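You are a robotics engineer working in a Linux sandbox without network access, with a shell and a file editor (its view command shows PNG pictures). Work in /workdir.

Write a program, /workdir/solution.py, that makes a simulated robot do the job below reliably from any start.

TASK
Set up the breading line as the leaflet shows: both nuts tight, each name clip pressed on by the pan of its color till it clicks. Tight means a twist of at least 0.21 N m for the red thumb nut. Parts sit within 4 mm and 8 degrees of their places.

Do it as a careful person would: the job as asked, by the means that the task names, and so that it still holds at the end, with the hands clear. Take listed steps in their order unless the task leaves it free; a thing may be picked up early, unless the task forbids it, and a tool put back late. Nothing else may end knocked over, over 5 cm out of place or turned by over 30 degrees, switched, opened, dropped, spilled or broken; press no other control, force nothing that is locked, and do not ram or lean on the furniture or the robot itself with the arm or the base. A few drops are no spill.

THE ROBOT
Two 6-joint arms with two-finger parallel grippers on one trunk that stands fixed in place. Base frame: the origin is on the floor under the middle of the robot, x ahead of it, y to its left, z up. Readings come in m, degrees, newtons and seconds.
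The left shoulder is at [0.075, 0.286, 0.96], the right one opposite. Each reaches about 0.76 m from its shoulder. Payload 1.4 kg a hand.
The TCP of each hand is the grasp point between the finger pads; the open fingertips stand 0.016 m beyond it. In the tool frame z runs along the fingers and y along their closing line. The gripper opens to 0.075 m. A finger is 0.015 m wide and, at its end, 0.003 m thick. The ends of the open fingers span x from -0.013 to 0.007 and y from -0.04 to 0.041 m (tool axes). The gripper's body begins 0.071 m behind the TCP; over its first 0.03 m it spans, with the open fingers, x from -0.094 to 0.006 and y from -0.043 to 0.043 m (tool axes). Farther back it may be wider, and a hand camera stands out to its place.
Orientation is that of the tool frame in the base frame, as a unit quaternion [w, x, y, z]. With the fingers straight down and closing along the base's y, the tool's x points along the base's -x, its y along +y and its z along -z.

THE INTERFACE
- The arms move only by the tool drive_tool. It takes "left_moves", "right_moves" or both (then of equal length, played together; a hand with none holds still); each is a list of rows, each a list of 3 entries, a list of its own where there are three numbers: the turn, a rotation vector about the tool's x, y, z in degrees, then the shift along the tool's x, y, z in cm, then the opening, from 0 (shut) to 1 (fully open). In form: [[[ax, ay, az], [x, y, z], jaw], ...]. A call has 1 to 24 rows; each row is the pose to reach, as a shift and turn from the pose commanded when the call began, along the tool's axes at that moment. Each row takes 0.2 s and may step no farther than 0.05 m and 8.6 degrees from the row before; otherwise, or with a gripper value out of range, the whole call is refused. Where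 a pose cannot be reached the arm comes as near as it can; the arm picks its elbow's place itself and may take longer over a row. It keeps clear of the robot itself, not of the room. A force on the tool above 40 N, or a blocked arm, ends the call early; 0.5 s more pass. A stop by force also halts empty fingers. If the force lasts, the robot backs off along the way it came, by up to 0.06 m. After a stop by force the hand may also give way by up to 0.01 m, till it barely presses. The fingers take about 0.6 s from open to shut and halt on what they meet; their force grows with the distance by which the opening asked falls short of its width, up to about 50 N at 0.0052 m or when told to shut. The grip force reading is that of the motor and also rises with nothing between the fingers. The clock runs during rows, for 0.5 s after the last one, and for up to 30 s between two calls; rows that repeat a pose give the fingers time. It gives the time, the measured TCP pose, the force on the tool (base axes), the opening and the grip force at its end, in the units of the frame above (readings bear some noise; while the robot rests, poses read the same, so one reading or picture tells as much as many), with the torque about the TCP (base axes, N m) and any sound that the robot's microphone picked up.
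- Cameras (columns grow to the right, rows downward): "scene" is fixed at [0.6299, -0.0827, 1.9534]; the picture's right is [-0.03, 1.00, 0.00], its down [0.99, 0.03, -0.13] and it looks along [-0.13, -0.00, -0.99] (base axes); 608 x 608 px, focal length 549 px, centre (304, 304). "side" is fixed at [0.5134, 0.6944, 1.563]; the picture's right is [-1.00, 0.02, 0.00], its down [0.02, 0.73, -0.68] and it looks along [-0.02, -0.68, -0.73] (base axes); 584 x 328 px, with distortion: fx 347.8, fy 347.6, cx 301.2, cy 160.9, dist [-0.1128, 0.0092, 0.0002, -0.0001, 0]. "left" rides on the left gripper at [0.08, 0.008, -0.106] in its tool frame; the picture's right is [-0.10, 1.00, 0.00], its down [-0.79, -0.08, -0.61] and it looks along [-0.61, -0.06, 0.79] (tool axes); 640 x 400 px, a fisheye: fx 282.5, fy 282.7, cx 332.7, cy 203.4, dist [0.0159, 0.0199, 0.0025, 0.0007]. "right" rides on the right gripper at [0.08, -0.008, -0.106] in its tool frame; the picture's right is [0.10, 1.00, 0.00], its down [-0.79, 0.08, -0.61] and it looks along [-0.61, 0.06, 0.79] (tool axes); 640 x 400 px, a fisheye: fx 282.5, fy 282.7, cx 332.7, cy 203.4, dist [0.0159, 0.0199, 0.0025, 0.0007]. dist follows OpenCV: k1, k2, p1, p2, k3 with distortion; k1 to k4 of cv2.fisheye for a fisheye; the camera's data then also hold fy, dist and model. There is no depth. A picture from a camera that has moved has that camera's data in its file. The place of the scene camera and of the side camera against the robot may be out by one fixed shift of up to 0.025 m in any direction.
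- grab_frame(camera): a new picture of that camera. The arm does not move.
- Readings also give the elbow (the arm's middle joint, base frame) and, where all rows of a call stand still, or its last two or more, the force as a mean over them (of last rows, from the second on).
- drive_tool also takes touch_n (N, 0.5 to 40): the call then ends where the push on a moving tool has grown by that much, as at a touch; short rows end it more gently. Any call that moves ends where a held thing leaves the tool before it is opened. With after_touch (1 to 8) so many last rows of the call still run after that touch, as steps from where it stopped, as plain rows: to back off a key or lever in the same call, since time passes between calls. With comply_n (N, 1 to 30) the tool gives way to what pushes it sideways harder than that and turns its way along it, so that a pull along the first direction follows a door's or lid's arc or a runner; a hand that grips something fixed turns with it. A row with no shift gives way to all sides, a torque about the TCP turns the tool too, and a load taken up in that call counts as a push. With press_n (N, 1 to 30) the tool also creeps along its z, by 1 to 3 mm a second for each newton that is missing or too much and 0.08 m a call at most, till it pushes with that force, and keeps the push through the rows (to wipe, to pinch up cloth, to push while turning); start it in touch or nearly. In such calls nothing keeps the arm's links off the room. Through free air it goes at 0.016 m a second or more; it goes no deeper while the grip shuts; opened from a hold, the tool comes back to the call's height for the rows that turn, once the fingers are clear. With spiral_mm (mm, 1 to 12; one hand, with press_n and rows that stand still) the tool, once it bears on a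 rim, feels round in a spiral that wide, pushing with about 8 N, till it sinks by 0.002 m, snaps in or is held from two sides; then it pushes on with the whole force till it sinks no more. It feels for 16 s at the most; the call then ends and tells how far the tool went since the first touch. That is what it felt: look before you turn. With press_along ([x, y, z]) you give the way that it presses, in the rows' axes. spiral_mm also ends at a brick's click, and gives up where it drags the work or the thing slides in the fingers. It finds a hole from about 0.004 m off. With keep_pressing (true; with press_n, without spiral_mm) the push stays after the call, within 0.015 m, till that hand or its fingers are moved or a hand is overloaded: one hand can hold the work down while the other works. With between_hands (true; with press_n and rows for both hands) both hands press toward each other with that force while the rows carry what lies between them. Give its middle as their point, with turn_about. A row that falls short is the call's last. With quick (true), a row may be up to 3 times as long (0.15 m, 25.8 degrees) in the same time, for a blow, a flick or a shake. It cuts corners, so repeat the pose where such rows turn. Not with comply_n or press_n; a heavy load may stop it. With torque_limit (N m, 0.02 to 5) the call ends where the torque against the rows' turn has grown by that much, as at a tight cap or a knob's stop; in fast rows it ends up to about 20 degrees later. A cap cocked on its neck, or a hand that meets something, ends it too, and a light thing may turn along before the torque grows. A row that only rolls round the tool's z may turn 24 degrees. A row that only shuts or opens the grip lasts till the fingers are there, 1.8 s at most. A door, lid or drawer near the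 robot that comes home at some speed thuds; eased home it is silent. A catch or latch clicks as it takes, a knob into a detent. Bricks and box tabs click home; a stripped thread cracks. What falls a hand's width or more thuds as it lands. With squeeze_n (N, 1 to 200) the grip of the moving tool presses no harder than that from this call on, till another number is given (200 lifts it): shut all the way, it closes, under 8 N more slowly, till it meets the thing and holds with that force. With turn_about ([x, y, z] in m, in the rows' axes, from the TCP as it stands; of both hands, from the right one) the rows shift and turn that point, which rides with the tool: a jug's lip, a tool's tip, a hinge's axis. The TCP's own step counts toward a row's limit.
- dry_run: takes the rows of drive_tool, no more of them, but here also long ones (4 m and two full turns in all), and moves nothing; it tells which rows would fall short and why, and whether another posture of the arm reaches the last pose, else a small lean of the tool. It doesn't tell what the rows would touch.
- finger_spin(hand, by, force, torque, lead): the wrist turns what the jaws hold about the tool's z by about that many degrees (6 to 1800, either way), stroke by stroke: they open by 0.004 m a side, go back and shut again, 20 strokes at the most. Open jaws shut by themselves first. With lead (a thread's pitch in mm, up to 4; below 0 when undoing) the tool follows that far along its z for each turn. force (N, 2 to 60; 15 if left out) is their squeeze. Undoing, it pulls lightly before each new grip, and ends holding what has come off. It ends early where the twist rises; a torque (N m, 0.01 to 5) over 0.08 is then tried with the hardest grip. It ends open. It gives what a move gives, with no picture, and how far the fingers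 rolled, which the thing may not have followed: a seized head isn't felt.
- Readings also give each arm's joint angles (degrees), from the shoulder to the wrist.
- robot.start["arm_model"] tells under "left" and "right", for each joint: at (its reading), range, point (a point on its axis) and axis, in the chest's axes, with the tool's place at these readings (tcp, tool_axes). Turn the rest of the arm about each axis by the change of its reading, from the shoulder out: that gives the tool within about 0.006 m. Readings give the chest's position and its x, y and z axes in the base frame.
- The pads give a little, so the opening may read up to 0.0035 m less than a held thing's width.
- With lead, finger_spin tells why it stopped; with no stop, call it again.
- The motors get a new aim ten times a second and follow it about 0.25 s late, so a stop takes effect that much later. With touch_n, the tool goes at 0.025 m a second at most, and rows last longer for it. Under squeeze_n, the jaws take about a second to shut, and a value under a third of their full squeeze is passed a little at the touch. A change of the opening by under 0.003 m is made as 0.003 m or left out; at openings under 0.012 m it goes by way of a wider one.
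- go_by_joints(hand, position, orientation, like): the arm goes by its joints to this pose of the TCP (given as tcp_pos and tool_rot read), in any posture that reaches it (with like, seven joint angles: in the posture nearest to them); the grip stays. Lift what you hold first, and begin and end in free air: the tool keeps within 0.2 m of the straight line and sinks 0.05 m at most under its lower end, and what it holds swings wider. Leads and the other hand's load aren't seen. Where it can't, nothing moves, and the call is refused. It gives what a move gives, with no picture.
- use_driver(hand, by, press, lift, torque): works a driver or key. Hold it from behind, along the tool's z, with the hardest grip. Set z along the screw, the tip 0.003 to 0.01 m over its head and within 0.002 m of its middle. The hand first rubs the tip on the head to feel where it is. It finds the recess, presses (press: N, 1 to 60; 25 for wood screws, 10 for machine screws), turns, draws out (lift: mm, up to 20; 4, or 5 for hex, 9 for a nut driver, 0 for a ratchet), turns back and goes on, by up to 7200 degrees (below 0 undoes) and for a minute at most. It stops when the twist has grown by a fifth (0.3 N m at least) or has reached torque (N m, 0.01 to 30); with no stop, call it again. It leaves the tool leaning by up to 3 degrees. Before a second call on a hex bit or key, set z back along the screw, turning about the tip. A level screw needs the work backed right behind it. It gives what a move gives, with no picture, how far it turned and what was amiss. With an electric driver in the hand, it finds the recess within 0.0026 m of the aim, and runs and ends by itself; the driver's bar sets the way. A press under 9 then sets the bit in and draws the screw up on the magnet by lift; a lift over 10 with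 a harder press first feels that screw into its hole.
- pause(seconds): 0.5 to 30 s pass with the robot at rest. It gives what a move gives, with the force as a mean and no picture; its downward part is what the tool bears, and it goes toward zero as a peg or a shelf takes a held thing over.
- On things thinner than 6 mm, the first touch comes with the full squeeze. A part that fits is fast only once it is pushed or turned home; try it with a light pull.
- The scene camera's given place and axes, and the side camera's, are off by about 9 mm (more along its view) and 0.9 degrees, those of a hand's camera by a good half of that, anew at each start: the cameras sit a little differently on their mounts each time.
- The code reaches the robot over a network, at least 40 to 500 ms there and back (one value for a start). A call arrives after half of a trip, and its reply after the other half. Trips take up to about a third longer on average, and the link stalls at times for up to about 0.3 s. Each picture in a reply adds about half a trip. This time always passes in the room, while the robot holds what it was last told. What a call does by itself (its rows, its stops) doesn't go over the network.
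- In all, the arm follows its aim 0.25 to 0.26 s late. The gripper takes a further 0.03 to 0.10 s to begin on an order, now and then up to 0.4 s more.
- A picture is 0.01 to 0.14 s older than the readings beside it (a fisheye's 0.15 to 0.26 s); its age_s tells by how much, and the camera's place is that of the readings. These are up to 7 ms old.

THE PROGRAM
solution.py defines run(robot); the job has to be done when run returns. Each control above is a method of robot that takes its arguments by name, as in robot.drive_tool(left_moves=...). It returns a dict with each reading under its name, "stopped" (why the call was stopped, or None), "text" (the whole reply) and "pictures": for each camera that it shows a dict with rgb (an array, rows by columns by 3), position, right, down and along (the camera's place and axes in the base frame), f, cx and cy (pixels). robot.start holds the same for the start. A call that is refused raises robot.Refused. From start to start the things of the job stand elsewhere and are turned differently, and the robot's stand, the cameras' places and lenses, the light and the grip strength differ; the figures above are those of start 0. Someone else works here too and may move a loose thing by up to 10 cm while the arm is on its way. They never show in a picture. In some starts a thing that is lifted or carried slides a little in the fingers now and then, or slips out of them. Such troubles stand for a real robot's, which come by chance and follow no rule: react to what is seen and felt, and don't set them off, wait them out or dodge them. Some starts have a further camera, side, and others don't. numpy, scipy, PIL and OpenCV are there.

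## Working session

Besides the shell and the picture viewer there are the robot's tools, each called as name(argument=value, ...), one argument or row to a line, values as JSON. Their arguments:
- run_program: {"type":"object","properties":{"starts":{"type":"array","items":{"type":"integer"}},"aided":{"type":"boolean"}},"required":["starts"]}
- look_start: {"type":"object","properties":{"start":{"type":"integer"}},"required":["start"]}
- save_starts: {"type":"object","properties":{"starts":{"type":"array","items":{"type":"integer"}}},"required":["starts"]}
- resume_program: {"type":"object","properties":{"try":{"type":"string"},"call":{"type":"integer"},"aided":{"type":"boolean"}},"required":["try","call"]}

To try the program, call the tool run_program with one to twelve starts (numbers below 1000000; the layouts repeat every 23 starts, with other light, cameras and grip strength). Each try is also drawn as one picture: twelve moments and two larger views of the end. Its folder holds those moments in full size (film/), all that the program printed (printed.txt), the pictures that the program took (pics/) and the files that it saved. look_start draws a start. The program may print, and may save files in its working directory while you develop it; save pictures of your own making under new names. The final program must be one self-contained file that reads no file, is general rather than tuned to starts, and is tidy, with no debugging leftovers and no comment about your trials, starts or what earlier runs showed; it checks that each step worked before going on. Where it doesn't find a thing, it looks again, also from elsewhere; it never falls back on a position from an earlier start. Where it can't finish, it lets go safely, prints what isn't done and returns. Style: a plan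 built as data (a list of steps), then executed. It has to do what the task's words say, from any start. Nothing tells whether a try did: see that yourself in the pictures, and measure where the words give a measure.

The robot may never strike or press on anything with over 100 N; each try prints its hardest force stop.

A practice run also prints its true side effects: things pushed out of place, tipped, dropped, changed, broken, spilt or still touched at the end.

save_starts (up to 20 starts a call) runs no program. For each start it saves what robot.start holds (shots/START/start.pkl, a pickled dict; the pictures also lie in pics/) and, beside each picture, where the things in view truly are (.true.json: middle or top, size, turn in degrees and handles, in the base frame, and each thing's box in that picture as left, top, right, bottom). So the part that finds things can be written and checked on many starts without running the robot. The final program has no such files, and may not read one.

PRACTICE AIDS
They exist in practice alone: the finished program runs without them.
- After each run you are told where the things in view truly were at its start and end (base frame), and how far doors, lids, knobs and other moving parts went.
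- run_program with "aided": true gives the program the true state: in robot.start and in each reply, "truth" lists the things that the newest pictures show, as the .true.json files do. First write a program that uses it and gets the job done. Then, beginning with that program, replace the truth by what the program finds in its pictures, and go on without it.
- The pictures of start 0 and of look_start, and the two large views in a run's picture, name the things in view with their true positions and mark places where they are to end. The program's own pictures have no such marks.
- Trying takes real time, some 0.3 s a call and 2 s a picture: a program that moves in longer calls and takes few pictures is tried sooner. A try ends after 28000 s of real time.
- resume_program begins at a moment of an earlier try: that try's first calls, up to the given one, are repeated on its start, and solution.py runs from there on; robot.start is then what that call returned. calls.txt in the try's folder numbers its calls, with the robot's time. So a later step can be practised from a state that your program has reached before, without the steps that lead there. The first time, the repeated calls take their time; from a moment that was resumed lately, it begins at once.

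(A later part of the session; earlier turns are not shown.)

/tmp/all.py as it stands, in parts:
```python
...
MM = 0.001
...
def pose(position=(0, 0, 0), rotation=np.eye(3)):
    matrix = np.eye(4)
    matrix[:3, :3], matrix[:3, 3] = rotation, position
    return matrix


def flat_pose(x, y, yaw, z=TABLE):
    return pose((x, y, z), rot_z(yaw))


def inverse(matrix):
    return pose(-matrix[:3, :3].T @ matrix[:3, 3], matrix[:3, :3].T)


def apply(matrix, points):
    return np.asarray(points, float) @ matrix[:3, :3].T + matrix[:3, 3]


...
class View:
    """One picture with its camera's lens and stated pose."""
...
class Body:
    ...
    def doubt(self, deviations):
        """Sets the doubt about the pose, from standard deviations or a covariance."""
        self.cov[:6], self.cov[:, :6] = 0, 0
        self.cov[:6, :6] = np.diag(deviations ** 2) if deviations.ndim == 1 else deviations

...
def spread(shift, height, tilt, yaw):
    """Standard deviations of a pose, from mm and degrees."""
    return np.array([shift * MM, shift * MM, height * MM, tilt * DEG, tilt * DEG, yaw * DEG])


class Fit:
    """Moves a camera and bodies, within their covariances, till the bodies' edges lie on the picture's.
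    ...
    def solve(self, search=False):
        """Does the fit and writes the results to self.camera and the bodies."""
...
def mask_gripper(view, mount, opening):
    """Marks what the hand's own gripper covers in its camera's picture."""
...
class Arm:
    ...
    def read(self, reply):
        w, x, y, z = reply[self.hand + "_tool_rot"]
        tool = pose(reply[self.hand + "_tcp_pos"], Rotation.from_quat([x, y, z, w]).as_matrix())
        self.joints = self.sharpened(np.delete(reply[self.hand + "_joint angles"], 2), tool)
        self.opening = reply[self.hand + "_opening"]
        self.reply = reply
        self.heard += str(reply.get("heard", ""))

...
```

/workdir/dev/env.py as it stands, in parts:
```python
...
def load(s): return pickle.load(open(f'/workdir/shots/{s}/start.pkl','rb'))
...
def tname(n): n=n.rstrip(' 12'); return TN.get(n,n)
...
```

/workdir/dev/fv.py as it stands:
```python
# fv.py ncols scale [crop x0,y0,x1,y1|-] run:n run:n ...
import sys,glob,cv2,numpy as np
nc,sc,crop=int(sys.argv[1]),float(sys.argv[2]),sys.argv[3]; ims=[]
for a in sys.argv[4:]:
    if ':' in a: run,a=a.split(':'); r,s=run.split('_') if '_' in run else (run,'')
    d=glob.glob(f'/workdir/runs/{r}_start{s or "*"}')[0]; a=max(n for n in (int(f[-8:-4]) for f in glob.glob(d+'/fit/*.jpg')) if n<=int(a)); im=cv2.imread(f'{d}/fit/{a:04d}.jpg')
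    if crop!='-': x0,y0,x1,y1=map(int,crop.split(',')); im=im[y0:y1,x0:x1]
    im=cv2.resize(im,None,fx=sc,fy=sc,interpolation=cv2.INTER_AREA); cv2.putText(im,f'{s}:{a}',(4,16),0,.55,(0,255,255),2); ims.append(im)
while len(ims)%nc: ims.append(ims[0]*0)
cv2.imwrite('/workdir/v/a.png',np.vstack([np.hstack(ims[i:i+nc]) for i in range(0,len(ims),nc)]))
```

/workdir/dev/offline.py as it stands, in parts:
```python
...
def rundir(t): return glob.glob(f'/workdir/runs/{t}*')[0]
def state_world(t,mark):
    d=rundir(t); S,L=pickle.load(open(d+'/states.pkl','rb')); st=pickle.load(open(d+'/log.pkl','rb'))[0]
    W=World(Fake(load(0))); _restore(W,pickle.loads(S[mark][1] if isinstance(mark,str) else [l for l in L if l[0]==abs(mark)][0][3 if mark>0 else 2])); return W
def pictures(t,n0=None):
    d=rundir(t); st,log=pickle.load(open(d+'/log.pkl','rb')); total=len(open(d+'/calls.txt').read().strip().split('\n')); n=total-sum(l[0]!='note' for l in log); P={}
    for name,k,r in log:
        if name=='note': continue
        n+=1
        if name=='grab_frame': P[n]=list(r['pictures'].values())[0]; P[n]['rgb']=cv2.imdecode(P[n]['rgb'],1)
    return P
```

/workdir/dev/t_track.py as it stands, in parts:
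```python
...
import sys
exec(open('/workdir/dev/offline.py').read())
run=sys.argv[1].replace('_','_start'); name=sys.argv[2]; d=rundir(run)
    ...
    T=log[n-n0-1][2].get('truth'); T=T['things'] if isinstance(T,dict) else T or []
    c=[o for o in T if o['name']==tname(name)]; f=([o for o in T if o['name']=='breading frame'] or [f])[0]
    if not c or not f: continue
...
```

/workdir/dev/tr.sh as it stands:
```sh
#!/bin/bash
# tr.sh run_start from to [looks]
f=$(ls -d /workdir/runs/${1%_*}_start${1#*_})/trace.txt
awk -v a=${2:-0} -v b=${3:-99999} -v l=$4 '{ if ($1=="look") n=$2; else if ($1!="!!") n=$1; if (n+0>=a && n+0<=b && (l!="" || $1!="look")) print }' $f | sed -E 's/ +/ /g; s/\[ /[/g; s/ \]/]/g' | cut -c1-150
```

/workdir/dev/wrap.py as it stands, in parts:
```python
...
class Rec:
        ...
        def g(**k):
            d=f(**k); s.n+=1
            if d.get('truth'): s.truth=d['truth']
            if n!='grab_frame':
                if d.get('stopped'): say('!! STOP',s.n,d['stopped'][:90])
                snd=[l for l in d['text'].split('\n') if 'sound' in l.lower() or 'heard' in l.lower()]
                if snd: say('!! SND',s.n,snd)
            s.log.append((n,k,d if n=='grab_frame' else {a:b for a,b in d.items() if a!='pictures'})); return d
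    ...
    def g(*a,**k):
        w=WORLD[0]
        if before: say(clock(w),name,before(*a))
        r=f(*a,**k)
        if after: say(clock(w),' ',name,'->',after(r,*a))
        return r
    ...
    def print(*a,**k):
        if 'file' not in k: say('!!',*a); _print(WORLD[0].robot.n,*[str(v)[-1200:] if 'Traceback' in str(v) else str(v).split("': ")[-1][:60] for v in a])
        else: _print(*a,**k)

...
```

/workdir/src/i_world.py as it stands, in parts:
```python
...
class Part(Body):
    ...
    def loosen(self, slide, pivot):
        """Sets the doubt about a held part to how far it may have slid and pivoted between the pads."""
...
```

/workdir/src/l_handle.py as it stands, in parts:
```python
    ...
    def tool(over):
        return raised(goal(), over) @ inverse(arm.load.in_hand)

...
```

```bash
cd /workdir && export OMP_NUM_THREADS=1 OPENBLAS_NUM_THREADS=1; cat > dev/t_scan.py <<'E'
import sys
exec(open('/workdir/dev/offline.py').read())
def true_rel(d,log,n0,n,name,near):
    T=log[n-n0-1][2].get('truth'); T=T['things'] if isinstance(T,dict) else T or []
    c=[o for o in T if o['name']==tname(name)]; f=[o for o in T if o['name']=='breading frame']
    if not c or not f: return None
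    f=f[0]; Ft=flat_pose(*f['centre'][:2],f['yaw'])@pose((-0.0275,-0.0015,0)); return apply(inverse(Ft),c[0]['centre'])
for spec in sys.argv[1:]:
    run,ns=spec.split(':'); run=run.replace('_','_start'); d=rundir(run); P=pictures(run); S,L=pickle.load(open(d+'/states.pkl','rb'))
    log=[l for l in pickle.load(open(d+'/log.pkl','rb'))[1] if l[0]!='note']; n0=len(open(d+'/calls.txt').read().strip().split('\n'))-len(log)
    lo,hi=map(int,ns.split('-'))
    for n,h,b,a in L:
        if not lo<=n<=hi: continue
        w=state_world(run,n); arm=[a for a in w.arms if a.hand==h][0]; g=w.parts['guard']
        if g.seen<30: continue
        view=View(P[n]); mask_gripper(view,arm.mount,arm.opening); cam=arm.tool@arm.mount
        t=true_rel(d,log,n0,n,'guard',None); off=apply(inverse(g.pose)@w.frame.pose,t)[0]/MM if t is not None else np.nan
        out=[]; t0=time.time()
        for s in range(-48,49,12):
            tr=copy.copy(g); tr.cov=g.cov.copy(); tr.carrier=None; tr.pose=g.pose@pose((s*MM,0,0))
            if g.holder: tr.loosen(4,4)
            else: tr.doubt(spread(6,.3,.2,3))
            f=Fit(view,cam,np.zeros((6,6)),[tr],[p for p in w.parts.values() if p is not g]).solve(True)
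            out.append(((inverse(g.pose)@tr.pose)[0,3]/MM,tr.agreement,tr.matched))
        print(run[-3:],n,'held' if g.holder else 'rest','true %.0f'%off,'now %.2f/%d |'%(g.agreement,g.seen),' '.join('%.0f:%.2f'%o[:2] for o in out),'| best %.0f %.0f'%(max(out,key=lambda o:o[1])[0],max(out,key=lambda o:o[2])[0]),'%.1fs'%(time.time()-t0))
E
python dev/t_scan.py 038_112:77-77 038_112:279-296 038_95:179-218 > /tmp/a & python dev/t_scan.py 038_100:206-250 038_96:170-200 > /tmp/b; wait; cat /tmp/a /tmp/b
```

```text
112 77 rest true 24 now 0.50/227 | -49:0.55 -31:0.57 -23:0.52 -12:0.52 14:0.58 23:0.72 23:0.72 24:0.71 47:0.36 | best 23 23 1.3s
112 282 rest true 33 now 0.50/171 | -47:0.44 -32:0.47 -20:0.50 -9:0.51 0:0.50 41:0.65 42:0.65 42:0.65 43:0.65 | best 42 41 1.0s
112 286 rest true 33 now 0.49/171 | -50:0.45 -28:0.49 -20:0.49 -6:0.51 4:0.52 38:0.64 40:0.64 40:0.65 41:0.64 | best 40 41 1.0s
112 288 rest true 33 now 0.47/168 | -41:0.45 -23:0.49 -22:0.48 -10:0.49 5:0.49 39:0.64 39:0.64 40:0.64 40:0.64 | best 39 39 0.9s
112 292 held true 32 now 0.50/126 | -47:0.50 -35:0.52 -24:0.53 -12:0.54 4:0.51 36:0.68 37:0.68 40:0.71 40:0.68 | best 40 40 0.7s
112 294 held true 32 now 0.59/122 | -48:0.63 -37:0.64 -24:0.64 -12:0.63 0:0.59 18:0.60 23:0.62 29:0.63 52:0.60 | best -24 23 0.7s
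t95 179 rest true -12 now 0.46/232 | -41:0.53 -18:0.50 -12:0.73 -12:0.73 -12:0.73 14:0.57 23:0.54 39:0.40 42:0.40 | best -12 -12 1.2s
t95 181 rest true -13 now 0.22/56 | -29:0.54 -13:0.73 -13:0.74 -13:0.74 3:0.55 14:0.69 21:0.69 39:0.65 49:0.79 | best 49 -13 0.5s
t95 184 rest true -13 now 0.27/51 | -28:0.51 -13:0.78 -13:0.78 -13:0.78 4:0.49 19:0.73 20:0.74 39:0.62 48:0.00 | best -13 -13 0.4s
t95 186 rest true -12 now 0.25/56 | -27:0.50 -13:0.77 -13:0.77 -12:0.77 6:0.41 14:0.59 21:0.59 40:0.52 48:0.00 | best -13 -13 0.4s
t95 199 rest true -16 now 0.70/85 | -33:0.64 -33:0.64 -16:0.83 -16:0.83 9:0.75 16:0.77 17:0.79 35:0.77 48:0.80 | best -16 -16 0.6s
t95 202 rest true -17 now 0.41/199 | -52:0.37 -22:0.46 -19:0.47 -19:0.47 -19:0.47 11:0.39 19:0.37 29:0.36 42:0.34 | best -19 -19 1.2s
t95 204 rest true -18 now 0.42/201 | -22:0.49 -21:0.50 -21:0.49 -21:0.49 2:0.42 11:0.41 18:0.39 33:0.37 44:0.36 | best -21 -21 1.2s
t95 206 rest true -19 now 0.40/198 | -48:0.36 -24:0.49 -24:0.49 -22:0.50 3:0.42 4:0.40 16:0.39 30:0.37 37:0.35 | best -22 -24 1.1s
t95 211 held true -20 now 0.38/163 | -52:0.36 -25:0.47 -24:0.45 -24:0.45 1:0.38 11:0.34 24:0.34 32:0.35 47:0.31 | best -25 -25 0.9s
t95 214 held true -19 now 0.66/122 | -46:0.66 -33:0.72 -26:0.70 -17:0.66 -4:0.66 13:0.69 24:0.70 32:0.71 49:0.68 | best -33 -26 0.7s
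t95 218 held true -18 now 0.64/122 | -47:0.64 -37:0.68 -26:0.67 -14:0.64 -4:0.64 14:0.66 24:0.68 36:0.67 47:0.66 | best -37 -26 0.7s
100 206 rest true 28 now 0.49/88 | -42:0.44 -41:0.44 -28:0.45 -3:0.51 -2:0.51 30:0.80 30:0.80 30:0.80 30:0.80 | best 30 30 0.8s
100 211 rest true 28 now 0.44/253 | -55:0.39 -36:0.36 -12:0.43 -2:0.44 0:0.44 30:0.66 30:0.66 30:0.66 30:0.66 | best 30 30 1.0s
100 215 rest true 28 now 0.49/247 | -59:0.43 -29:0.42 -20:0.44 -1:0.48 -1:0.49 31:0.72 31:0.72 31:0.72 31:0.72 | best 31 31 1.0s
100 218 rest true 29 now 0.49/216 | -59:0.41 -59:0.41 -19:0.43 -15:0.44 -0:0.49 22:0.53 31:0.68 31:0.68 31:0.67 | best 31 31 0.9s
100 230 rest true 26 now 0.51/290 | -61:0.41 -34:0.42 -14:0.48 -2:0.50 0:0.51 17:0.58 29:0.71 29:0.71 29:0.71 | best 29 29 1.1s
100 233 rest true 26 now 0.37/181 | -46:0.34 -24:0.38 -18:0.42 19:0.48 2:0.36 27:0.65 28:0.65 28:0.65 28:0.65 | best 27 28 1.2s
100 236 rest true 26 now 0.36/177 | -47:0.37 -46:0.37 -13:0.44 -11:0.44 2:0.35 27:0.65 27:0.65 27:0.65 42:0.47 | best 27 27 1.2s
100 238 rest true 25 now 0.35/166 | -49:0.38 -47:0.37 -19:0.41 -11:0.41 1:0.35 27:0.66 27:0.66 27:0.66 27:0.66 | best 27 27 1.1s
100 243 held true 24 now 0.34/124 | -44:0.29 -34:0.31 -19:0.31 0:0.35 0:0.35 25:0.59 25:0.59 25:0.59 55:0.29 | best 25 25 0.7s
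100 246 held true 21 now 0.47/123 | -43:0.54 -31:0.57 -24:0.58 -15:0.56 -4:0.48 11:0.56 22:0.61 22:0.60 47:0.47 | best 22 22 0.7s
100 250 held true 20 now 0.43/121 | -47:0.55 -33:0.58 -24:0.60 -16:0.58 3:0.57 11:0.55 15:0.58 30:0.47 45:0.49 | best -24 15 0.7s
t96 184 rest true 27 now 0.27/144 | -50:0.31 -31:0.31 -23:0.31 -14:0.31 -0:0.31 32:0.53 33:0.53 33:0.53 33:0.54 | best 33 33 0.8s
t96 192 rest true -1 now 0.57/182 | -45:0.38 -1:0.53 0:0.58 0:0.58 0:0.58 0:0.58 29:0.40 29:0.40 34:0.40 | best 0 0 1.3s
t96 195 rest true -1 now 0.59/160 | -40:0.41 -24:0.46 2:0.61 -0:0.60 -0:0.60 4:0.61 6:0.59 30:0.43 48:0.34 | best 4 -0 1.2s
t96 197 rest true -1 now 0.59/164 | -48:0.39 -3:0.52 0:0.59 0:0.59 0:0.59 0:0.59 23:0.41 28:0.36 33:0.33 | best 0 0 1.1s
```

```bash
cd /workdir && for s in 95 104; do echo "== $s"; dev/tr.sh 038_$s 300 1230 | grep -i "nut" | grep -v "pick\|let_go nut" | cut -c1-125 | head -26; done; echo == 96;  dev/tr.sh 038_96 215 400 | grep -v "pick" | cut -c1-125 | head -30
```

```text
== 95
 468 927s move nut 2 right p28 h8 t0 cost 0.8 seat
 485 962s close_in -> nut 2 (110.9 98.2 z79.1 yaw-134.3 tilt0.6) 0.70/41 TRUE(114 98 z80 yaw-50 tilt1)
 498 978s held_fast -> False nut 2 (110.1 98.3 z74.8 yaw-134.7 tilt0.6) 0.69/41 TRUE(114 97 z76 yaw-51 tilt0)
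 511 994s held_fast -> False nut 2 (114.1 107.1 z74.9 yaw-135.3 tilt2.1) 0.64/41 TRUE(117 107 z76 yaw-51 tilt2)
 513 997s feel_in -> False legs 8 nut 2 (114.1 107.2 z74.9 yaw-135.3 tilt2.8) 0.65/41 TRUE(117 107 z75 yaw-51 tilt2)
 526 1020s close_in -> nut 2 (110.1 98.2 z79.1 yaw-134.8 tilt0.6) 0.66/40 TRUE(114 98 z80 yaw-51 tilt1)
 539 1036s held_fast -> False nut 2 (112.6 89.7 z74.9 yaw-135.1 tilt1.7) 0.70/40 TRUE(116 87 z74 yaw-51 tilt2)
 541 1039s feel_in -> False legs 4 nut 2 (112.0 87.3 z70.3 yaw-135.1 tilt3.3) 0.63/40 TRUE(116 87 z71 yaw-51 tilt4)
 561 1074s close_in -> nut 2 (109.8 98.9 z78.9 yaw-135.0 tilt0.6) 0.67/40 TRUE(114 99 z80 yaw-52 tilt1)
 574 1090s held_fast -> False nut 2 (110.1 97.2 z74.5 yaw-134.7 tilt0.0) 0.65/38 TRUE(114 96 z76 yaw-51 tilt1)
 593 1115s held_fast -> False nut 2 (108.7 98.8 z74.4 yaw-135.0 tilt0.0) 0.68/40 TRUE(112 97 z76 yaw-52 tilt1)
 608 1134s held_fast -> False nut 2 (111.6 108.1 z74.6 yaw-135.2 tilt1.7) 0.66/40 TRUE(116 108 z76 yaw-52 tilt1)
 610 1137s feel_in -> False legs 16 nut 2 (111.8 108.3 z74.6 yaw-135.0 tilt3.1) 0.61/40 TRUE(116 108 z75 yaw-52 tilt3)
 622 1158s close_in -> nut 2 (110.2 98.1 z78.9 yaw-133.9 tilt0.5) 0.69/40 TRUE(114 98 z80 yaw-51 tilt1)
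 635 1175s held_fast -> False nut 2 (109.0 96.5 z74.2 yaw-134.7 tilt0.7) 0.67/40 TRUE(114 95 z76 yaw-52 tilt0)
 648 1191s held_fast -> False nut 2 (110.8 102.6 z74.3 yaw-135.2 tilt0.3) 0.67/40 TRUE(114 100 z76 yaw-52 tilt1)
 661 1208s held_fast -> False nut 2 (110.3 97.7 z74.3 yaw-134.4 tilt1.0) 0.69/40 TRUE(114 97 z76 yaw-52 tilt0)
 680 1233s held_fast -> False nut 2 (108.8 100.2 z74.2 yaw-134.7 tilt1.0) 0.68/40 TRUE(114 98 z76 yaw-52 tilt0)
 683 1238s feel_in -> False legs 20 nut 2 (111.1 97.6 z74.1 yaw-134.6 tilt1.0) 0.70/40 TRUE(114 99 z76 yaw-53 tilt1)
!! Trouble in 'set the thumb nuts on the studs': the nut 2 does not go onto its seat
 689 1250s close_in -> nut 2 (266.6 9.7 z11.0 yaw-149.9 tilt0.5) 0.51/40 TRUE(264 5 z11 yaw-68 tilt0)
 694 1258s let_go -> nut 2 (267.6 9.5 z0.9 yaw-149.5 tilt0.2) 0.62/58 TRUE(262 5 z0 yaw-68 tilt0)
 700 1272s move nut 1 right p28 h5 t0 cost 0.8 seat
 721 1322s close_in -> nut 1 (110.4 98.5 z78.4 yaw90.8 tilt0.0) 0.68/40 TRUE(114 99 z79 yaw-67 tilt0)
 734 1339s held_fast -> False nut 1 (113.5 107.9 z75.4 yaw90.0 tilt2.7) 0.64/40 TRUE(116 107 z75 yaw-67 tilt3)
 736 1341s feel_in -> False legs 4 nut 1 (117.6 104.9 z70.5 yaw89.6 tilt1.1) 0.63/40 TRUE(120 105 z71 yaw-68 tilt1)
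== 104
 302 652s held_fast -> False nut 2 (116.8 105.7 z75.2 yaw14.9 tilt2.0) 0.75/42 TRUE(119 104 z76 yaw178 tilt2)
 304 654s feel_in -> False legs 15 nut 2 (118.8 103.1 z70.3 yaw14.5 tilt1.3) 0.72/42 TRUE(120 103 z71 yaw177 tilt1)
 318 678s close_in -> nut 2 (110.2 97.4 z78.9 yaw15.8 tilt0.6) 0.77/42 TRUE(112 98 z80 yaw179 tilt1)
 331 694s held_fast -> False nut 2 (114.1 107.7 z75.2 yaw15.0 tilt2.8) 0.75/42 TRUE(116 107 z76 yaw178 tilt3)
 333 696s feel_in -> False legs 4 nut 2 (114.3 107.9 z74.8 yaw15.0 tilt1.8) 0.76/42 TRUE(116 108 z75 yaw178 tilt2)
 346 721s close_in -> nut 2 (110.3 97.5 z80.8 yaw14.2 tilt0.8) 0.76/42 TRUE(112 98 z82 yaw177 tilt1)
 359 737s held_fast -> False nut 2 (111.5 96.3 z74.6 yaw15.2 tilt0.0) 0.73/42 TRUE(113 95 z76 yaw178 tilt0)
 372 754s held_fast -> False nut 2 (112.6 98.6 z74.9 yaw14.8 tilt0.4) 0.73/42 TRUE(114 98 z76 yaw178 tilt1)
 385 770s held_fast -> False nut 2 (113.9 108.0 z74.9 yaw15.1 tilt3.4) 0.75/42 TRUE(116 107 z75 yaw178 tilt3)
 387 773s feel_in -> False legs 12 nut 2 (114.2 108.4 z73.5 yaw14.9 tilt1.6) 0.76/42 TRUE(116 108 z74 yaw178 tilt1)
 400 797s close_in -> nut 2 (109.7 98.2 z81.3 yaw15.0 tilt0.8) 0.76/42 TRUE(112 98 z82 yaw178 tilt1)
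 419 822s held_fast -> False nut 2 (112.8 94.7 z74.6 yaw14.9 tilt0.4) 0.75/42 TRUE(114 93 z76 yaw178 tilt1)
 438 847s held_fast -> False nut 2 (110.5 104.5 z75.1 yaw14.8 tilt2.0) 0.75/42 TRUE(111 101 z76 yaw178 tilt1)
 451 864s held_fast -> False nut 2 (114.5 107.8 z74.3 yaw15.3 tilt1.3) 0.77/42 TRUE(117 107 z75 yaw178 tilt1)
 453 867s feel_in -> False legs 18 nut 2 (114.7 107.8 z74.6 yaw14.8 tilt2.6) 0.77/42 TRUE(117 107 z75 yaw178 tilt3)
!! Trouble in 'set the thumb nuts on the studs': the nut 2 does not go onto its seat
 460 885s close_in -> nut 2 (411.3 -73.7 z8.8 yaw-120.4 tilt0.7) 0.73/42 TRUE(409 -78 z11 yaw43 tilt1)
 465 893s let_go -> nut 2 (410.5 -76.6 z-1.7 yaw-120.9 tilt0.0) 0.69/60 TRUE(410 -79 z0 yaw43 tilt0)
 470 904s move nut 2 right p20 h5 t0 cost 0.5 seat
 491 955s close_in -> nut 2 (110.1 97.7 z79.1 yaw-89.7 tilt0.8) 0.78/42 TRUE(112 98 z80 yaw74 tilt1)
 504 972s held_fast -> False nut 2 (110.5 98.8 z74.8 yaw-90.1 tilt0.2) 0.76/42 TRUE(112 98 z76 yaw73 tilt0)
 517 988s held_fast -> False nut 2 (111.8 96.7 z74.7 yaw-90.4 tilt0.8) 0.75/42 TRUE(113 95 z76 yaw73 tilt1)
 530 1005s held_fast -> False nut 2 (111.5 99.2 z74.6 yaw-89.7 tilt1.2) 0.77/42 TRUE(113 97 z76 yaw74 tilt1)
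 549 1030s held_fast -> False nut 2 (110.4 110.4 z74.4 yaw-90.0 tilt2.9) 0.78/42 TRUE(112 110 z75 yaw73 tilt3)
 551 1032s feel_in -> False legs 19 nut 2 (117.5 105.4 z69.9 yaw-89.9 tilt2.3) 0.75/42 TRUE(120 105 z71 yaw73 tilt2)
 561 1051s close_in -> nut 2 (109.0 97.9 z80.5 yaw-89.8 tilt0.8) 0.79/42 TRUE(111 98 z82 yaw73 tilt1)
== 96
 221 525s close_in -> guard (0.6 97.8 z80.2 yaw-0.1 tilt3.9) 0.56/121 TRUE(-1 98 z78 yaw0 tilt4)
 223 527s feel_in -> True legs 0 guard (2.3 96.3 z70.0 yaw-0.1 tilt3.6) 0.60/121 TRUE(-1 97 z70 yaw0 tilt4)
 223 527s let_go guard (2.3 96.3 z70.0 yaw-0.1 tilt3.6) 0.60/121 TRUE(-1 97 z70 yaw0 tilt4)
 227 533s let_go -> guard (0.1 97.5 z58.8 yaw-0.2 tilt0.2) 0.59/160 TRUE(-0 100 z58 yaw0 tilt0)
 227 533s move nut 2 left p28 h8 t0 cost 0.7 seat
 245 575s close_in -> nut 2 (-109.0 97.8 z78.9 yaw74.8 tilt0.1) 0.65/35 TRUE(-109 97 z78 yaw-55 tilt1)
 254 586s held_fast -> True nut 2 (-109.2 98.2 z72.4 yaw75.1 tilt0.2) 0.63/35 TRUE(-110 98 z73 yaw-55 tilt0)
 254 586s feel_in -> True legs 1 nut 2 (-109.2 98.2 z72.4 yaw75.1 tilt0.2) 0.63/35 TRUE(-110 98 z73 yaw-55 tilt0)
 254 586s let_go nut 2 (-109.2 98.2 z72.4 yaw75.1 tilt0.2) 0.63/35 TRUE(-110 98 z73 yaw-55 tilt0)
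 258 591s let_go -> nut 2 (-109.1 97.7 z71.7 yaw75.0 tilt0.2) 0.66/61 TRUE(-110 98 z71 yaw-55 tilt0)
 258 591s move nut 1 right p10 h2 t0 cost 7.1 spot 0.44 -0.24 0.74
 276 632s close_in -> nut 1 (320.9 4.7 z14.4 yaw89.3 tilt0.4) 0.69/36 TRUE(317 1 z13 yaw-8 tilt0)
 277 635s let_go nut 1 (320.9 4.7 z14.4 yaw89.3 tilt0.4) 0.69/36 TRUE(317 0 z0 yaw-7 tilt1)
 281 640s let_go -> nut 1 (321.2 4.2 z1.8 yaw89.7 tilt0.2) 0.73/57 TRUE(317 0 z0 yaw-7 tilt0)
 281 640s move nut 1 right p35 h11 t0 cost 2.8 seat
 296 672s close_in -> nut 1 (110.1 97.9 z83.1 yaw165.3 tilt0.3) 0.69/42 TRUE(112 96 z84 yaw69 tilt1)
 309 688s held_fast -> True nut 1 (117.0 106.5 z74.4 yaw163.8 tilt1.6) 0.67/42 TRUE(119 104 z75 yaw68 tilt2)
 309 688s feel_in -> True legs 3 nut 1 (117.0 106.5 z74.4 yaw163.8 tilt1.6) 0.67/42 TRUE(119 104 z75 yaw68 tilt2)
 309 688s let_go nut 1 (117.0 106.5 z74.4 yaw163.8 tilt1.6) 0.67/42 TRUE(119 104 z75 yaw68 tilt2)
 313 693s let_go -> nut 1 (120.5 106.3 z66.3 yaw164.3 tilt1.4) 0.45/60 TRUE(124 102 z61 yaw72 tilt29)
!! Trouble in 'set the thumb nuts on the studs': the nut 1 does not sit right
 313 693s recover 
 319 708s recover -> 0.82 0.80 0.83 0.88 0.80 0.85 0.82 0.77 0.76 0.84 0.61
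 319 708s move nut 1 right p35 h11 t0 cost 3.0 seat
!! Trouble in 'set the thumb nuts on the studs': the nut 1 is not where it was expected
 328 735s recover 
 334 749s recover -> 0.82 0.80 0.83 0.88 0.80 0.85 0.82 0.77 0.76 0.84 0.61
 334 749s move nut 1 right p35 h8 t0 cost 4.6 seat
!! Trouble in 'set the thumb nuts on the studs': the nut 1 is not where it was expected
 342 776s recover 
```

```bash
cd /workdir && export OMP_NUM_THREADS=1 OPENBLAS_NUM_THREADS=1; python dev/fv.py 2 0.62 - 038_95:485 038_104:318 038_96:296 038_96:245; cp v/a.png v/b.png;  python dev/fv.py 4 1.6 520,380,760,640 038_95:485 038_104:318 038_96:296 038_96:245; python - <<'E'
import cv2,numpy as np
a=cv2.imread('/workdir/v/b.png'); b=cv2.imread('/workdir/v/a.png'); b=np.pad(b,((0,0),(0,a.shape[1]-b.shape[1]),(0,0))); cv2.imwrite('/workdir/v/a.png',np.vstack([a,b]))
E
```

```text
(no output)
```

View /workdir/v/a.png

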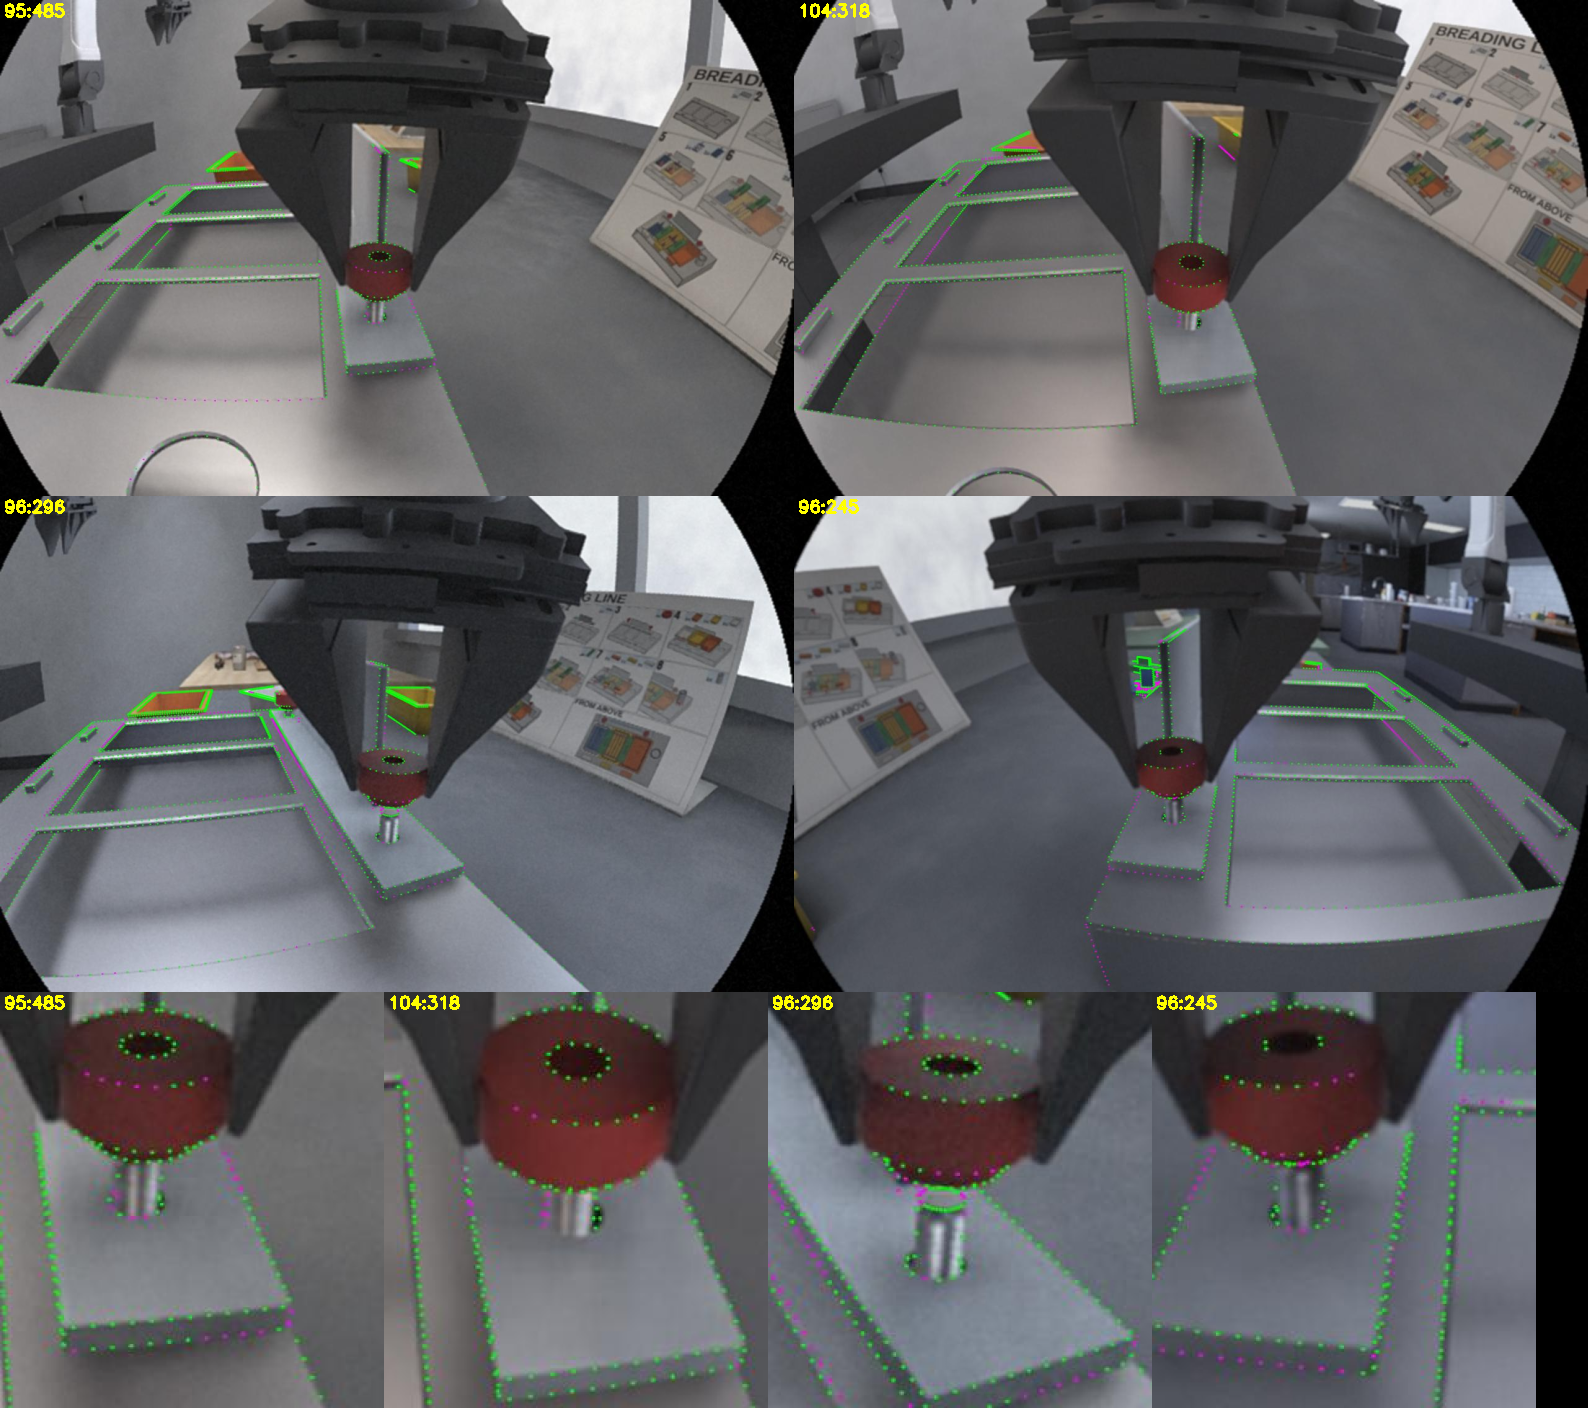

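```bash
cd /workdir && dev/tr.sh 038_95 610 683 l | grep "slide\|held" | sed -E 's/.*(slide|held_fast -> [A-Za-z]*) nut . /\1/; s/ yaw[-0-9.]*//g; s/ 0\.[0-9]*\/[0-9]*//' | tr '\n' ';' | cut -c1-1500; echo; echo; dev/tr.sh 038_102 0 1400 | grep -v "pick ->\|let_go [a-z]" | awk '$1>1000 || /tow|!!/' | cut -c1-125 | head -44
```

```text
slide(109.8 98.5 z74.4 tilt0.0) TRUE(114 98 z76 tilt0);slide(109.8 98.5 z74.4 tilt0.2) TRUE(114 98 z76 tilt0);slide(109.0 99.6 z74.4 tilt0.0) TRUE(114 99 z76 tilt1);held_fast -> False(109.0 96.5 z74.2 tilt0.7) TRUE(114 95 z76 tilt0);slide(109.0 96.5 z74.2 tilt0.7) TRUE(114 95 z76 tilt0);slide(108.9 95.6 z74.5 tilt0.7) TRUE(114 96 z76 tilt1);slide(108.9 95.7 z74.4 tilt0.4) TRUE(114 96 z76 tilt1);slide(109.5 96.2 z74.3 tilt0.5) TRUE(114 96 z76 tilt1);held_fast -> False(110.8 102.6 z74.3 tilt0.3) TRUE(114 100 z76 tilt1);slide(110.8 102.6 z74.3 tilt0.3) TRUE(114 100 z76 tilt1);slide(110.0 99.9 z74.3 tilt1.5) TRUE(114 99 z76 tilt1);slide(109.9 100.0 z74.2 tilt0.7) TRUE(114 100 z76 tilt0);slide(109.7 100.1 z74.2 tilt0.2) TRUE(114 100 z76 tilt0);held_fast -> False(110.3 97.7 z74.3 tilt1.0) TRUE(114 97 z76 tilt0);slide(110.3 97.7 z74.3 tilt1.0) TRUE(114 97 z76 tilt0);slide(109.8 98.1 z74.3 tilt1.1) TRUE(114 98 z76 tilt2);slide(109.1 98.1 z74.3 tilt0.9) TRUE(114 98 z76 tilt1);slide(109.1 98.3 z74.2 tilt1.2) TRUE(114 98 z76 tilt1);slide(107.5 100.1 z74.2 tilt0.3) TRUE(112 100 z76 tilt1);slide(108.2 99.7 z74.4 tilt1.8) TRUE(112 99 z76 tilt1);slide(108.2 99.8 z74.2 tilt0.7) TRUE(114 100 z76 tilt1);held_fast -> False(108.8 100.2 z74.2 tilt1.0) TRUE(114 98 z76 tilt0);slide(108.8 100.2 z74.2 tilt1.0) TRUE(114 98 z76 tilt0);slide(111.1 97.6 z74.1 tilt1.0) TRUE(116 97 z76 tilt0);


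 67 207s tow_frame right p35 h6 from 0.649 -0.139 82 to 0.544 -0.200 89
 103 288s tow_frame -> 0.551 -0.191 89.9 0.61 TRUE 0.544 -0.184 89
!! STOP 622 stopped in row 6 (right hand): the arm was blocked; the commanded pose is now the measured
!! Trouble in 'press the name clips on': the right arm was stopped: stopped in row 6 (right hand): the arm was blocked; the c
!! Trouble in 'press the name clips on': the frame is not where it was expected
!! something is in the way of the right hand
!! Trouble in 'press the name clips on': the frame is not where it was expected
1001 1988s let_go -> starch clip (-280.8 -169.6 z1.9 yaw149.6 tilt0.5) 0.64/65 TRUE(-279 -171 z0 yaw149 tilt0)
1007 2001s recover -> 0.87 0.84 0.79 0.63
1007 2001s move egg clip left p20 h0 t0 cost 7.0 spot 0.39 0.12 0.74
1022 2041s close_in -> egg clip (307.5 172.6 z12.9 yaw-89.1 tilt0.5) 0.72/42 TRUE(304 165 z10 yaw-89 tilt1)
1027 2049s let_go -> egg clip (307.7 169.7 z3.1 yaw-89.2 tilt0.3) 0.84/70 TRUE(304 162 z0 yaw-89 tilt0)
1027 2049s move egg clip right p28 h1 t0 cost 2.7 seat
1062 2132s close_in -> egg clip (0.1 -97.9 z66.4 yaw179.8 tilt0.6) 0.74/58 TRUE(1 -98 z66 yaw-180 tilt0)
1075 2150s held_fast -> False egg clip (5.2 -99.2 z59.8 yaw179.6 tilt0.4) 0.72/58 TRUE(1 -97 z60 yaw-180 tilt0)
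1088 2167s held_fast -> False egg clip (5.1 -100.3 z58.3 yaw178.9 tilt0.6) 0.62/58 TRUE(1 -98 z59 yaw-180 tilt0)
1101 2184s held_fast -> False egg clip (4.8 -99.6 z59.0 yaw178.4 tilt0.7) 0.65/58 TRUE(1 -98 z59 yaw-180 tilt1)
1114 2202s held_fast -> False egg clip (4.3 -99.2 z59.1 yaw177.8 tilt1.6) 0.63/58 TRUE(1 -98 z59 yaw-180 tilt0)
1127 2220s held_fast -> False egg clip (3.9 -98.8 z59.5 yaw178.0 tilt0.8) 0.66/58 TRUE(1 -98 z59 yaw-180 tilt1)
1128 2223s feel_in -> False legs 20 egg clip (3.9 -98.8 z59.5 yaw178.0 tilt0.8) 0.66/58 TRUE(0 -98 z59 yaw-180 tilt1)
1143 2249s close_in -> egg clip (-0.1 -97.6 z66.4 yaw180.0 tilt1.3) 0.77/58 TRUE(1 -97 z65 yaw-179 tilt2)
1158 2269s held_fast -> False egg clip (0.2 -97.8 z59.8 yaw-179.9 tilt0.7) 0.65/59 TRUE(1 -98 z59 yaw-179 tilt1)
1171 2286s held_fast -> False egg clip (0.6 -98.5 z59.6 yaw179.5 tilt0.3) 0.67/59 TRUE(1 -98 z59 yaw-179 tilt1)
1184 2303s held_fast -> False egg clip (0.3 -98.4 z59.5 yaw-179.9 tilt1.1) 0.63/59 TRUE(1 -98 z59 yaw-179 tilt1)
1197 2321s held_fast -> False egg clip (3.4 -98.5 z59.7 yaw179.1 tilt1.0) 0.67/59 TRUE(1 -98 z59 yaw-179 tilt1)
1204 2333s feel_in -> False legs 20 egg clip (-0.0 -98.4 z59.6 yaw-179.7 tilt0.8) 0.66/59 TRUE(1 -98 z59 yaw-179 tilt1)
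1215 2352s close_in -> egg clip (0.7 -98.4 z66.7 yaw180.0 tilt0.4) 0.77/59 TRUE(1 -98 z66 yaw-178 tilt1)
1226 2367s held_fast -> False egg clip (3.2 -97.8 z59.7 yaw179.2 tilt1.0) 0.65/59 TRUE(1 -98 z59 yaw-178 tilt1)
1239 2384s held_fast -> False egg clip (3.0 -98.1 z59.8 yaw179.7 tilt0.3) 0.67/59 TRUE(0 -98 z59 yaw-178 tilt2)
1252 2401s held_fast -> False egg clip (3.2 -98.2 z59.6 yaw179.3 tilt0.8) 0.64/59 TRUE(1 -98 z59 yaw-179 tilt1)
1265 2419s held_fast -> False egg clip (2.7 -98.2 z59.6 yaw179.9 tilt0.3) 0.66/59 TRUE(0 -98 z59 yaw-178 tilt1)
1278 2436s held_fast -> False egg clip (3.3 -98.4 z59.5 yaw179.4 tilt0.6) 0.67/59 TRUE(1 -98 z59 yaw-179 tilt1)
1281 2442s feel_in -> False legs 20 egg clip (-0.2 -98.3 z59.6 yaw-179.3 tilt1.0) 0.67/59 TRUE(0 -98 z58 yaw-178 tilt1)
1291 2459s close_in -> egg clip (-0.2 -97.8 z67.6 yaw-179.6 tilt0.3) 0.80/58 TRUE(0 -97 z67 yaw-179 tilt1)
1300 2471s held_fast -> False egg clip (0.4 -98.0 z59.6 yaw179.9 tilt0.2) 0.68/59 TRUE(1 -97 z59 yaw-179 tilt1)
1313 2488s held_fast -> False egg clip (0.4 -98.2 z59.4 yaw179.6 tilt0.4) 0.65/59 TRUE(1 -97 z59 yaw-179 tilt1)
1326 2505s held_fast -> False egg clip (0.6 -98.2 z59.5 yaw-179.7 tilt0.2) 0.68/59 TRUE(1 -98 z59 yaw-178 tilt1)
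1339 2523s held_fast -> False egg clip (0.5 -98.9 z59.4 yaw179.2 tilt0.7) 0.67/59 TRUE(1 -98 z59 yaw-180 tilt1)
1352 2541s held_fast -> False egg clip (0.4 -98.7 z59.3 yaw-179.8 tilt0.5) 0.64/59 TRUE(1 -98 z59 yaw-179 tilt1)
1357 2549s feel_in -> False legs 20 egg clip (-0.3 -98.4 z59.6 yaw-180.0 tilt1.0) 0.67/59 TRUE(1 -98 z59 yaw-179 tilt1)
!! Trouble in 'press the name clips on': the egg clip does not go onto its seat
1359 2553s recover 
1364 2564s close_in -> egg clip (305.1 168.2 z12.7 yaw-89.3 tilt0.2) 0.66/59 TRUE(305 166 z10 yaw-89 tilt2)
1369 2572s let_go -> egg clip (303.6 166.9 z1.6 yaw-89.8 tilt0.3) 0.73/75 TRUE(306 165 z0 yaw-89 tilt0)
```

```bash
cd /workdir && export OMP_NUM_THREADS=1 OPENBLAS_NUM_THREADS=1; python dev/t_track.py 038_102 "egg clip" 1143 1200 0.01 | cut -c1-130 | head -24; dev/tr.sh 038_102 560 1001 | grep -v "pick ->\|let_go [a-z]\|held_fast" | cut -c1-125 | head -40; grep -h "move .* clip.* seat$" runs/03[4-8]*/trace.txt | awk '{print $7,$8}' | sort | uniq -c
```

```text
1143 r est [-0.0, -98.0, 73.0] yaw 180 tilt 1 true [1.0, -97.0, 73.0] yaw -179 tilt 2 0.77/58 sd [0.4, 0.2, 0.2] str [-0.7, -0.1, 
1145 r est [-1.0, -102.0, 72.0] yaw 180 tilt 1 true [-1.0, -102.0, 71.0] yaw -179 tilt 1 0.75/58 sd [0.4, 0.2, 0.2] str [-0.7, -0.
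1147 r est [-2.0, -101.0, 71.0] yaw -180 tilt 0 true [-1.0, -101.0, 71.0] yaw -179 tilt 1 0.75/58 sd [0.4, 0.2, 0.2] str [-0.7, -0
1149 r est [-2.0, -100.0, 71.0] yaw -180 tilt 0 true [-1.0, -100.0, 71.0] yaw -179 tilt 1 0.74/58 sd [0.4, 0.2, 0.2] str [-0.7, -0
1151 r est [-1.0, -100.0, 72.0] yaw 180 tilt 1 true [-1.0, -99.0, 71.0] yaw -179 tilt 1 0.76/58 sd [0.4, 0.2, 0.2] str [-0.7, -0.1
1153 r est [-1.0, -98.0, 67.0] yaw -180 tilt 1 true [0.0, -98.0, 66.0] yaw -179 tilt 1 0.67/59 sd [0.4, 0.2, 0.2] str [-0.8, -0.1,
1155 r est [-4.0, -98.0, 67.0] yaw -179 tilt 1 true [0.0, -98.0, 67.0] yaw -179 tilt 1 0.66/59 sd [0.3, 0.2, 0.2] str [-0.8, -0.1,
1157 r est [0.0, -98.0, 67.0] yaw -180 tilt 1 true [1.0, -98.0, 67.0] yaw -179 tilt 1 0.65/59 sd [0.3, 0.2, 0.2] str [-0.8, -0.2, 
1160 r est [0.0, -98.0, 67.0] yaw 180 tilt 0 true [1.0, -97.0, 66.0] yaw -179 tilt 0 0.66/58 sd [0.3, 0.2, 0.2] str [-0.8, -0.2, -
1162 r est [-0.0, -98.0, 67.0] yaw -180 tilt 0 true [0.0, -98.0, 66.0] yaw -179 tilt 1 0.68/59 sd [0.3, 0.2, 0.2] str [-0.8, -0.2,
1164 r est [-0.0, -98.0, 67.0] yaw -180 tilt 1 true [0.0, -98.0, 66.0] yaw -179 tilt 1 0.65/59 sd [0.3, 0.2, 0.2] str [-0.8, -0.2,
1166 r est [0.0, -98.0, 67.0] yaw 180 tilt 0 true [1.0, -98.0, 66.0] yaw -179 tilt 1 0.66/58 sd [0.3, 0.2, 0.2] str [-0.8, -0.2, -
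1168 r est [-3.0, -99.0, 66.0] yaw -180 tilt 1 true [0.0, -98.0, 66.0] yaw -179 tilt 1 0.66/59 sd [0.3, 0.2, 0.2] str [-0.8, -0.2,
1170 r est [1.0, -98.0, 67.0] yaw 179 tilt 0 true [1.0, -98.0, 66.0] yaw -179 tilt 1 0.67/59 sd [0.3, 0.2, 0.2] str [-0.8, -0.2, -
1173 r est [-1.0, -98.0, 67.0] yaw -180 tilt 1 true [0.0, -98.0, 66.0] yaw -179 tilt 1 0.66/59 sd [0.3, 0.2, 0.2] str [-0.8, -0.2,
1175 r est [0.0, -99.0, 66.0] yaw 179 tilt 0 true [0.0, -98.0, 66.0] yaw -179 tilt 0 0.64/59 sd [0.3, 0.2, 0.2] str [-0.8, -0.2, -
1177 r est [-0.0, -98.0, 67.0] yaw 180 tilt 0 true [0.0, -98.0, 66.0] yaw -179 tilt 1 0.66/59 sd [0.3, 0.2, 0.2] str [-0.8, -0.2, 
1179 r est [-0.0, -98.0, 66.0] yaw -180 tilt 1 true [0.0, -98.0, 66.0] yaw -179 tilt 1 0.63/59 sd [0.3, 0.2, 0.2] str [-0.8, -0.2,
1181 r est [-4.0, -98.0, 67.0] yaw -179 tilt 1 true [0.0, -98.0, 66.0] yaw -179 tilt 1 0.63/59 sd [0.3, 0.2, 0.2] str [-0.8, -0.2,
1183 r est [0.0, -99.0, 66.0] yaw -180 tilt 1 true [1.0, -98.0, 66.0] yaw -179 tilt 1 0.63/59 sd [0.3, 0.2, 0.2] str [-0.8, -0.2, 
1186 r est [0.0, -99.0, 67.0] yaw 180 tilt 0 true [1.0, -98.0, 66.0] yaw -179 tilt 1 0.65/58 sd [0.3, 0.2, 0.2] str [-0.8, -0.2, -
1188 r est [0.0, -98.0, 67.0] yaw -180 tilt 0 true [0.0, -98.0, 66.0] yaw -178 tilt 1 0.65/59 sd [0.3, 0.2, 0.2] str [-0.8, -0.2, 
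1190 r est [0.0, -99.0, 66.0] yaw 180 tilt 1 true [1.0, -98.0, 66.0] yaw -179 tilt 0 0.64/59 sd [0.3, 0.2, 0.2] str [-0.8, -0.2, -
1192 r est [0.0, -98.0, 66.0] yaw 180 tilt 1 true [1.0, -98.0, 66.0] yaw -179 tilt 1 0.64/58 sd [0.3, 0.2, 0.2] str [-0.8, -0.2, -
 562 1218s close_in -> bridge 1 (50.6 1.0 z65.1 yaw-0.1 tilt0.7) 0.66/110 TRUE(50 2 z63 yaw-179 tilt2)
 564 1221s feel_in -> True legs 0 bridge 1 (53.2 -2.4 z51.6 yaw0.1 tilt0.5) 0.68/103 TRUE(53 -1 z50 yaw-179 tilt1)
 568 1227s let_go -> bridge 1 (53.1 -2.6 z49.3 yaw0.2 tilt0.2) 0.60/128 TRUE(53 -2 z50 yaw-179 tilt0)
 568 1227s move egg clip right p35 h1 t15 cost 6.0 seat
 601 1294s close_in -> egg clip (-0.7 -97.6 z68.0 yaw-1.0 tilt2.9) 0.68/63 TRUE(-2 -97 z66 yaw-8 tilt5)
 614 1311s feel_in -> True legs 3 egg clip (2.7 -97.0 z62.8 yaw-0.3 tilt0.1) 0.62/67 TRUE(1 -97 z62 yaw-7 tilt4)
!! STOP 622 stopped in row 6 (right hand): the arm was blocked; the commanded pose is now the measured
!! Trouble in 'press the name clips on': the right arm was stopped: stopped in row 6 (right hand): the arm was blocked; the c
 623 1328s recover 
 646 1376s close_in -> egg clip (220.0 161.1 z6.9 yaw-59.5 tilt0.8) 0.62/66 TRUE(216 162 z5 yaw-63 tilt2)
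 651 1384s let_go -> egg clip (215.6 166.0 z1.1 yaw-57.2 tilt0.1) 0.72/76 TRUE(214 167 z0 yaw-57 tilt0)
 657 1399s recover -> 0.87 0.84 0.88 0.63
 657 1399s move starch clip right p28 h1 t0 cost 5.2 seat
 682 1459s close_in -> starch clip (-105.3 -98.5 z67.3 yaw0.0 tilt1.3) 0.43/71 TRUE(-105 -120 z59 yaw-180 tilt6)
 748 1546s feel_in -> False legs 20 starch clip (-100.4 -99.9 z65.2 yaw3.2 tilt2.8) 0.52/70 TRUE(-106 -119 z58 yaw-180 tilt3)
 777 1617s close_in -> starch clip (-105.7 -93.2 z73.2 yaw-0.2 tilt3.8) 0.47/92 TRUE(-102 -117 z57 yaw178 tilt3)
!! Trouble in 'press the name clips on': the frame is not where it was expected
 777 1617s recover 
!! something is in the way of the right hand
 788 1650s recover -> 0.87 0.84 0.89 0.64
 788 1650s move starch clip right p28 h1 t0 cost 2.5 seat
 808 1706s close_in -> starch clip (-104.8 -97.0 z68.7 yaw180.0 tilt0.7) 0.46/70 TRUE(-105 -118 z69 yaw-180 tilt28)
 869 1787s feel_in -> False legs 20 starch clip (-106.5 -96.2 z56.2 yaw-179.3 tilt1.8) 0.86/38 TRUE(-103 -122 z55 yaw-180 til
 880 1806s close_in -> starch clip (-104.6 -97.9 z67.9 yaw178.5 tilt0.6) 0.46/68 TRUE(-104 -119 z69 yaw178 tilt28)
 889 1818s feel_in -> False legs 1 starch clip (-95.7 -96.8 z56.2 yaw-179.6 tilt1.3) 0.85/38 TRUE(-92 -117 z58 yaw-179 tilt28
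 898 1834s close_in -> starch clip (-105.3 -98.0 z68.2 yaw179.5 tilt0.6) 0.60/69 TRUE(-106 -110 z68 yaw-179 tilt33)
 969 1926s feel_in -> False legs 20 starch clip (-106.0 -97.3 z72.0 yaw179.1 tilt1.7) 0.63/67 TRUE(-102 -112 z66 yaw-179 tilt
 991 1966s close_in -> starch clip (-104.2 -98.5 z67.6 yaw-179.6 tilt0.9) 0.61/67 TRUE(-101 -111 z67 yaw-177 tilt32)
!! Trouble in 'press the name clips on': the frame is not where it was expected
 991 1966s recover 
 996 1978s close_in -> starch clip (-268.4 -139.2 z7.9 yaw150.9 tilt0.7) 0.36/48 TRUE(-270 -154 z10 yaw153 tilt32)
1001 1988s let_go -> starch clip (-280.8 -169.6 z1.9 yaw149.6 tilt0.5) 0.64/65 TRUE(-279 -171 z0 yaw149 tilt0)
      1 p0 h0
      4 p10 h0
      3 p20 h0
      3 p28 h0
      5 p28 h1
      1 p35 h0
      1 p35 h1
```

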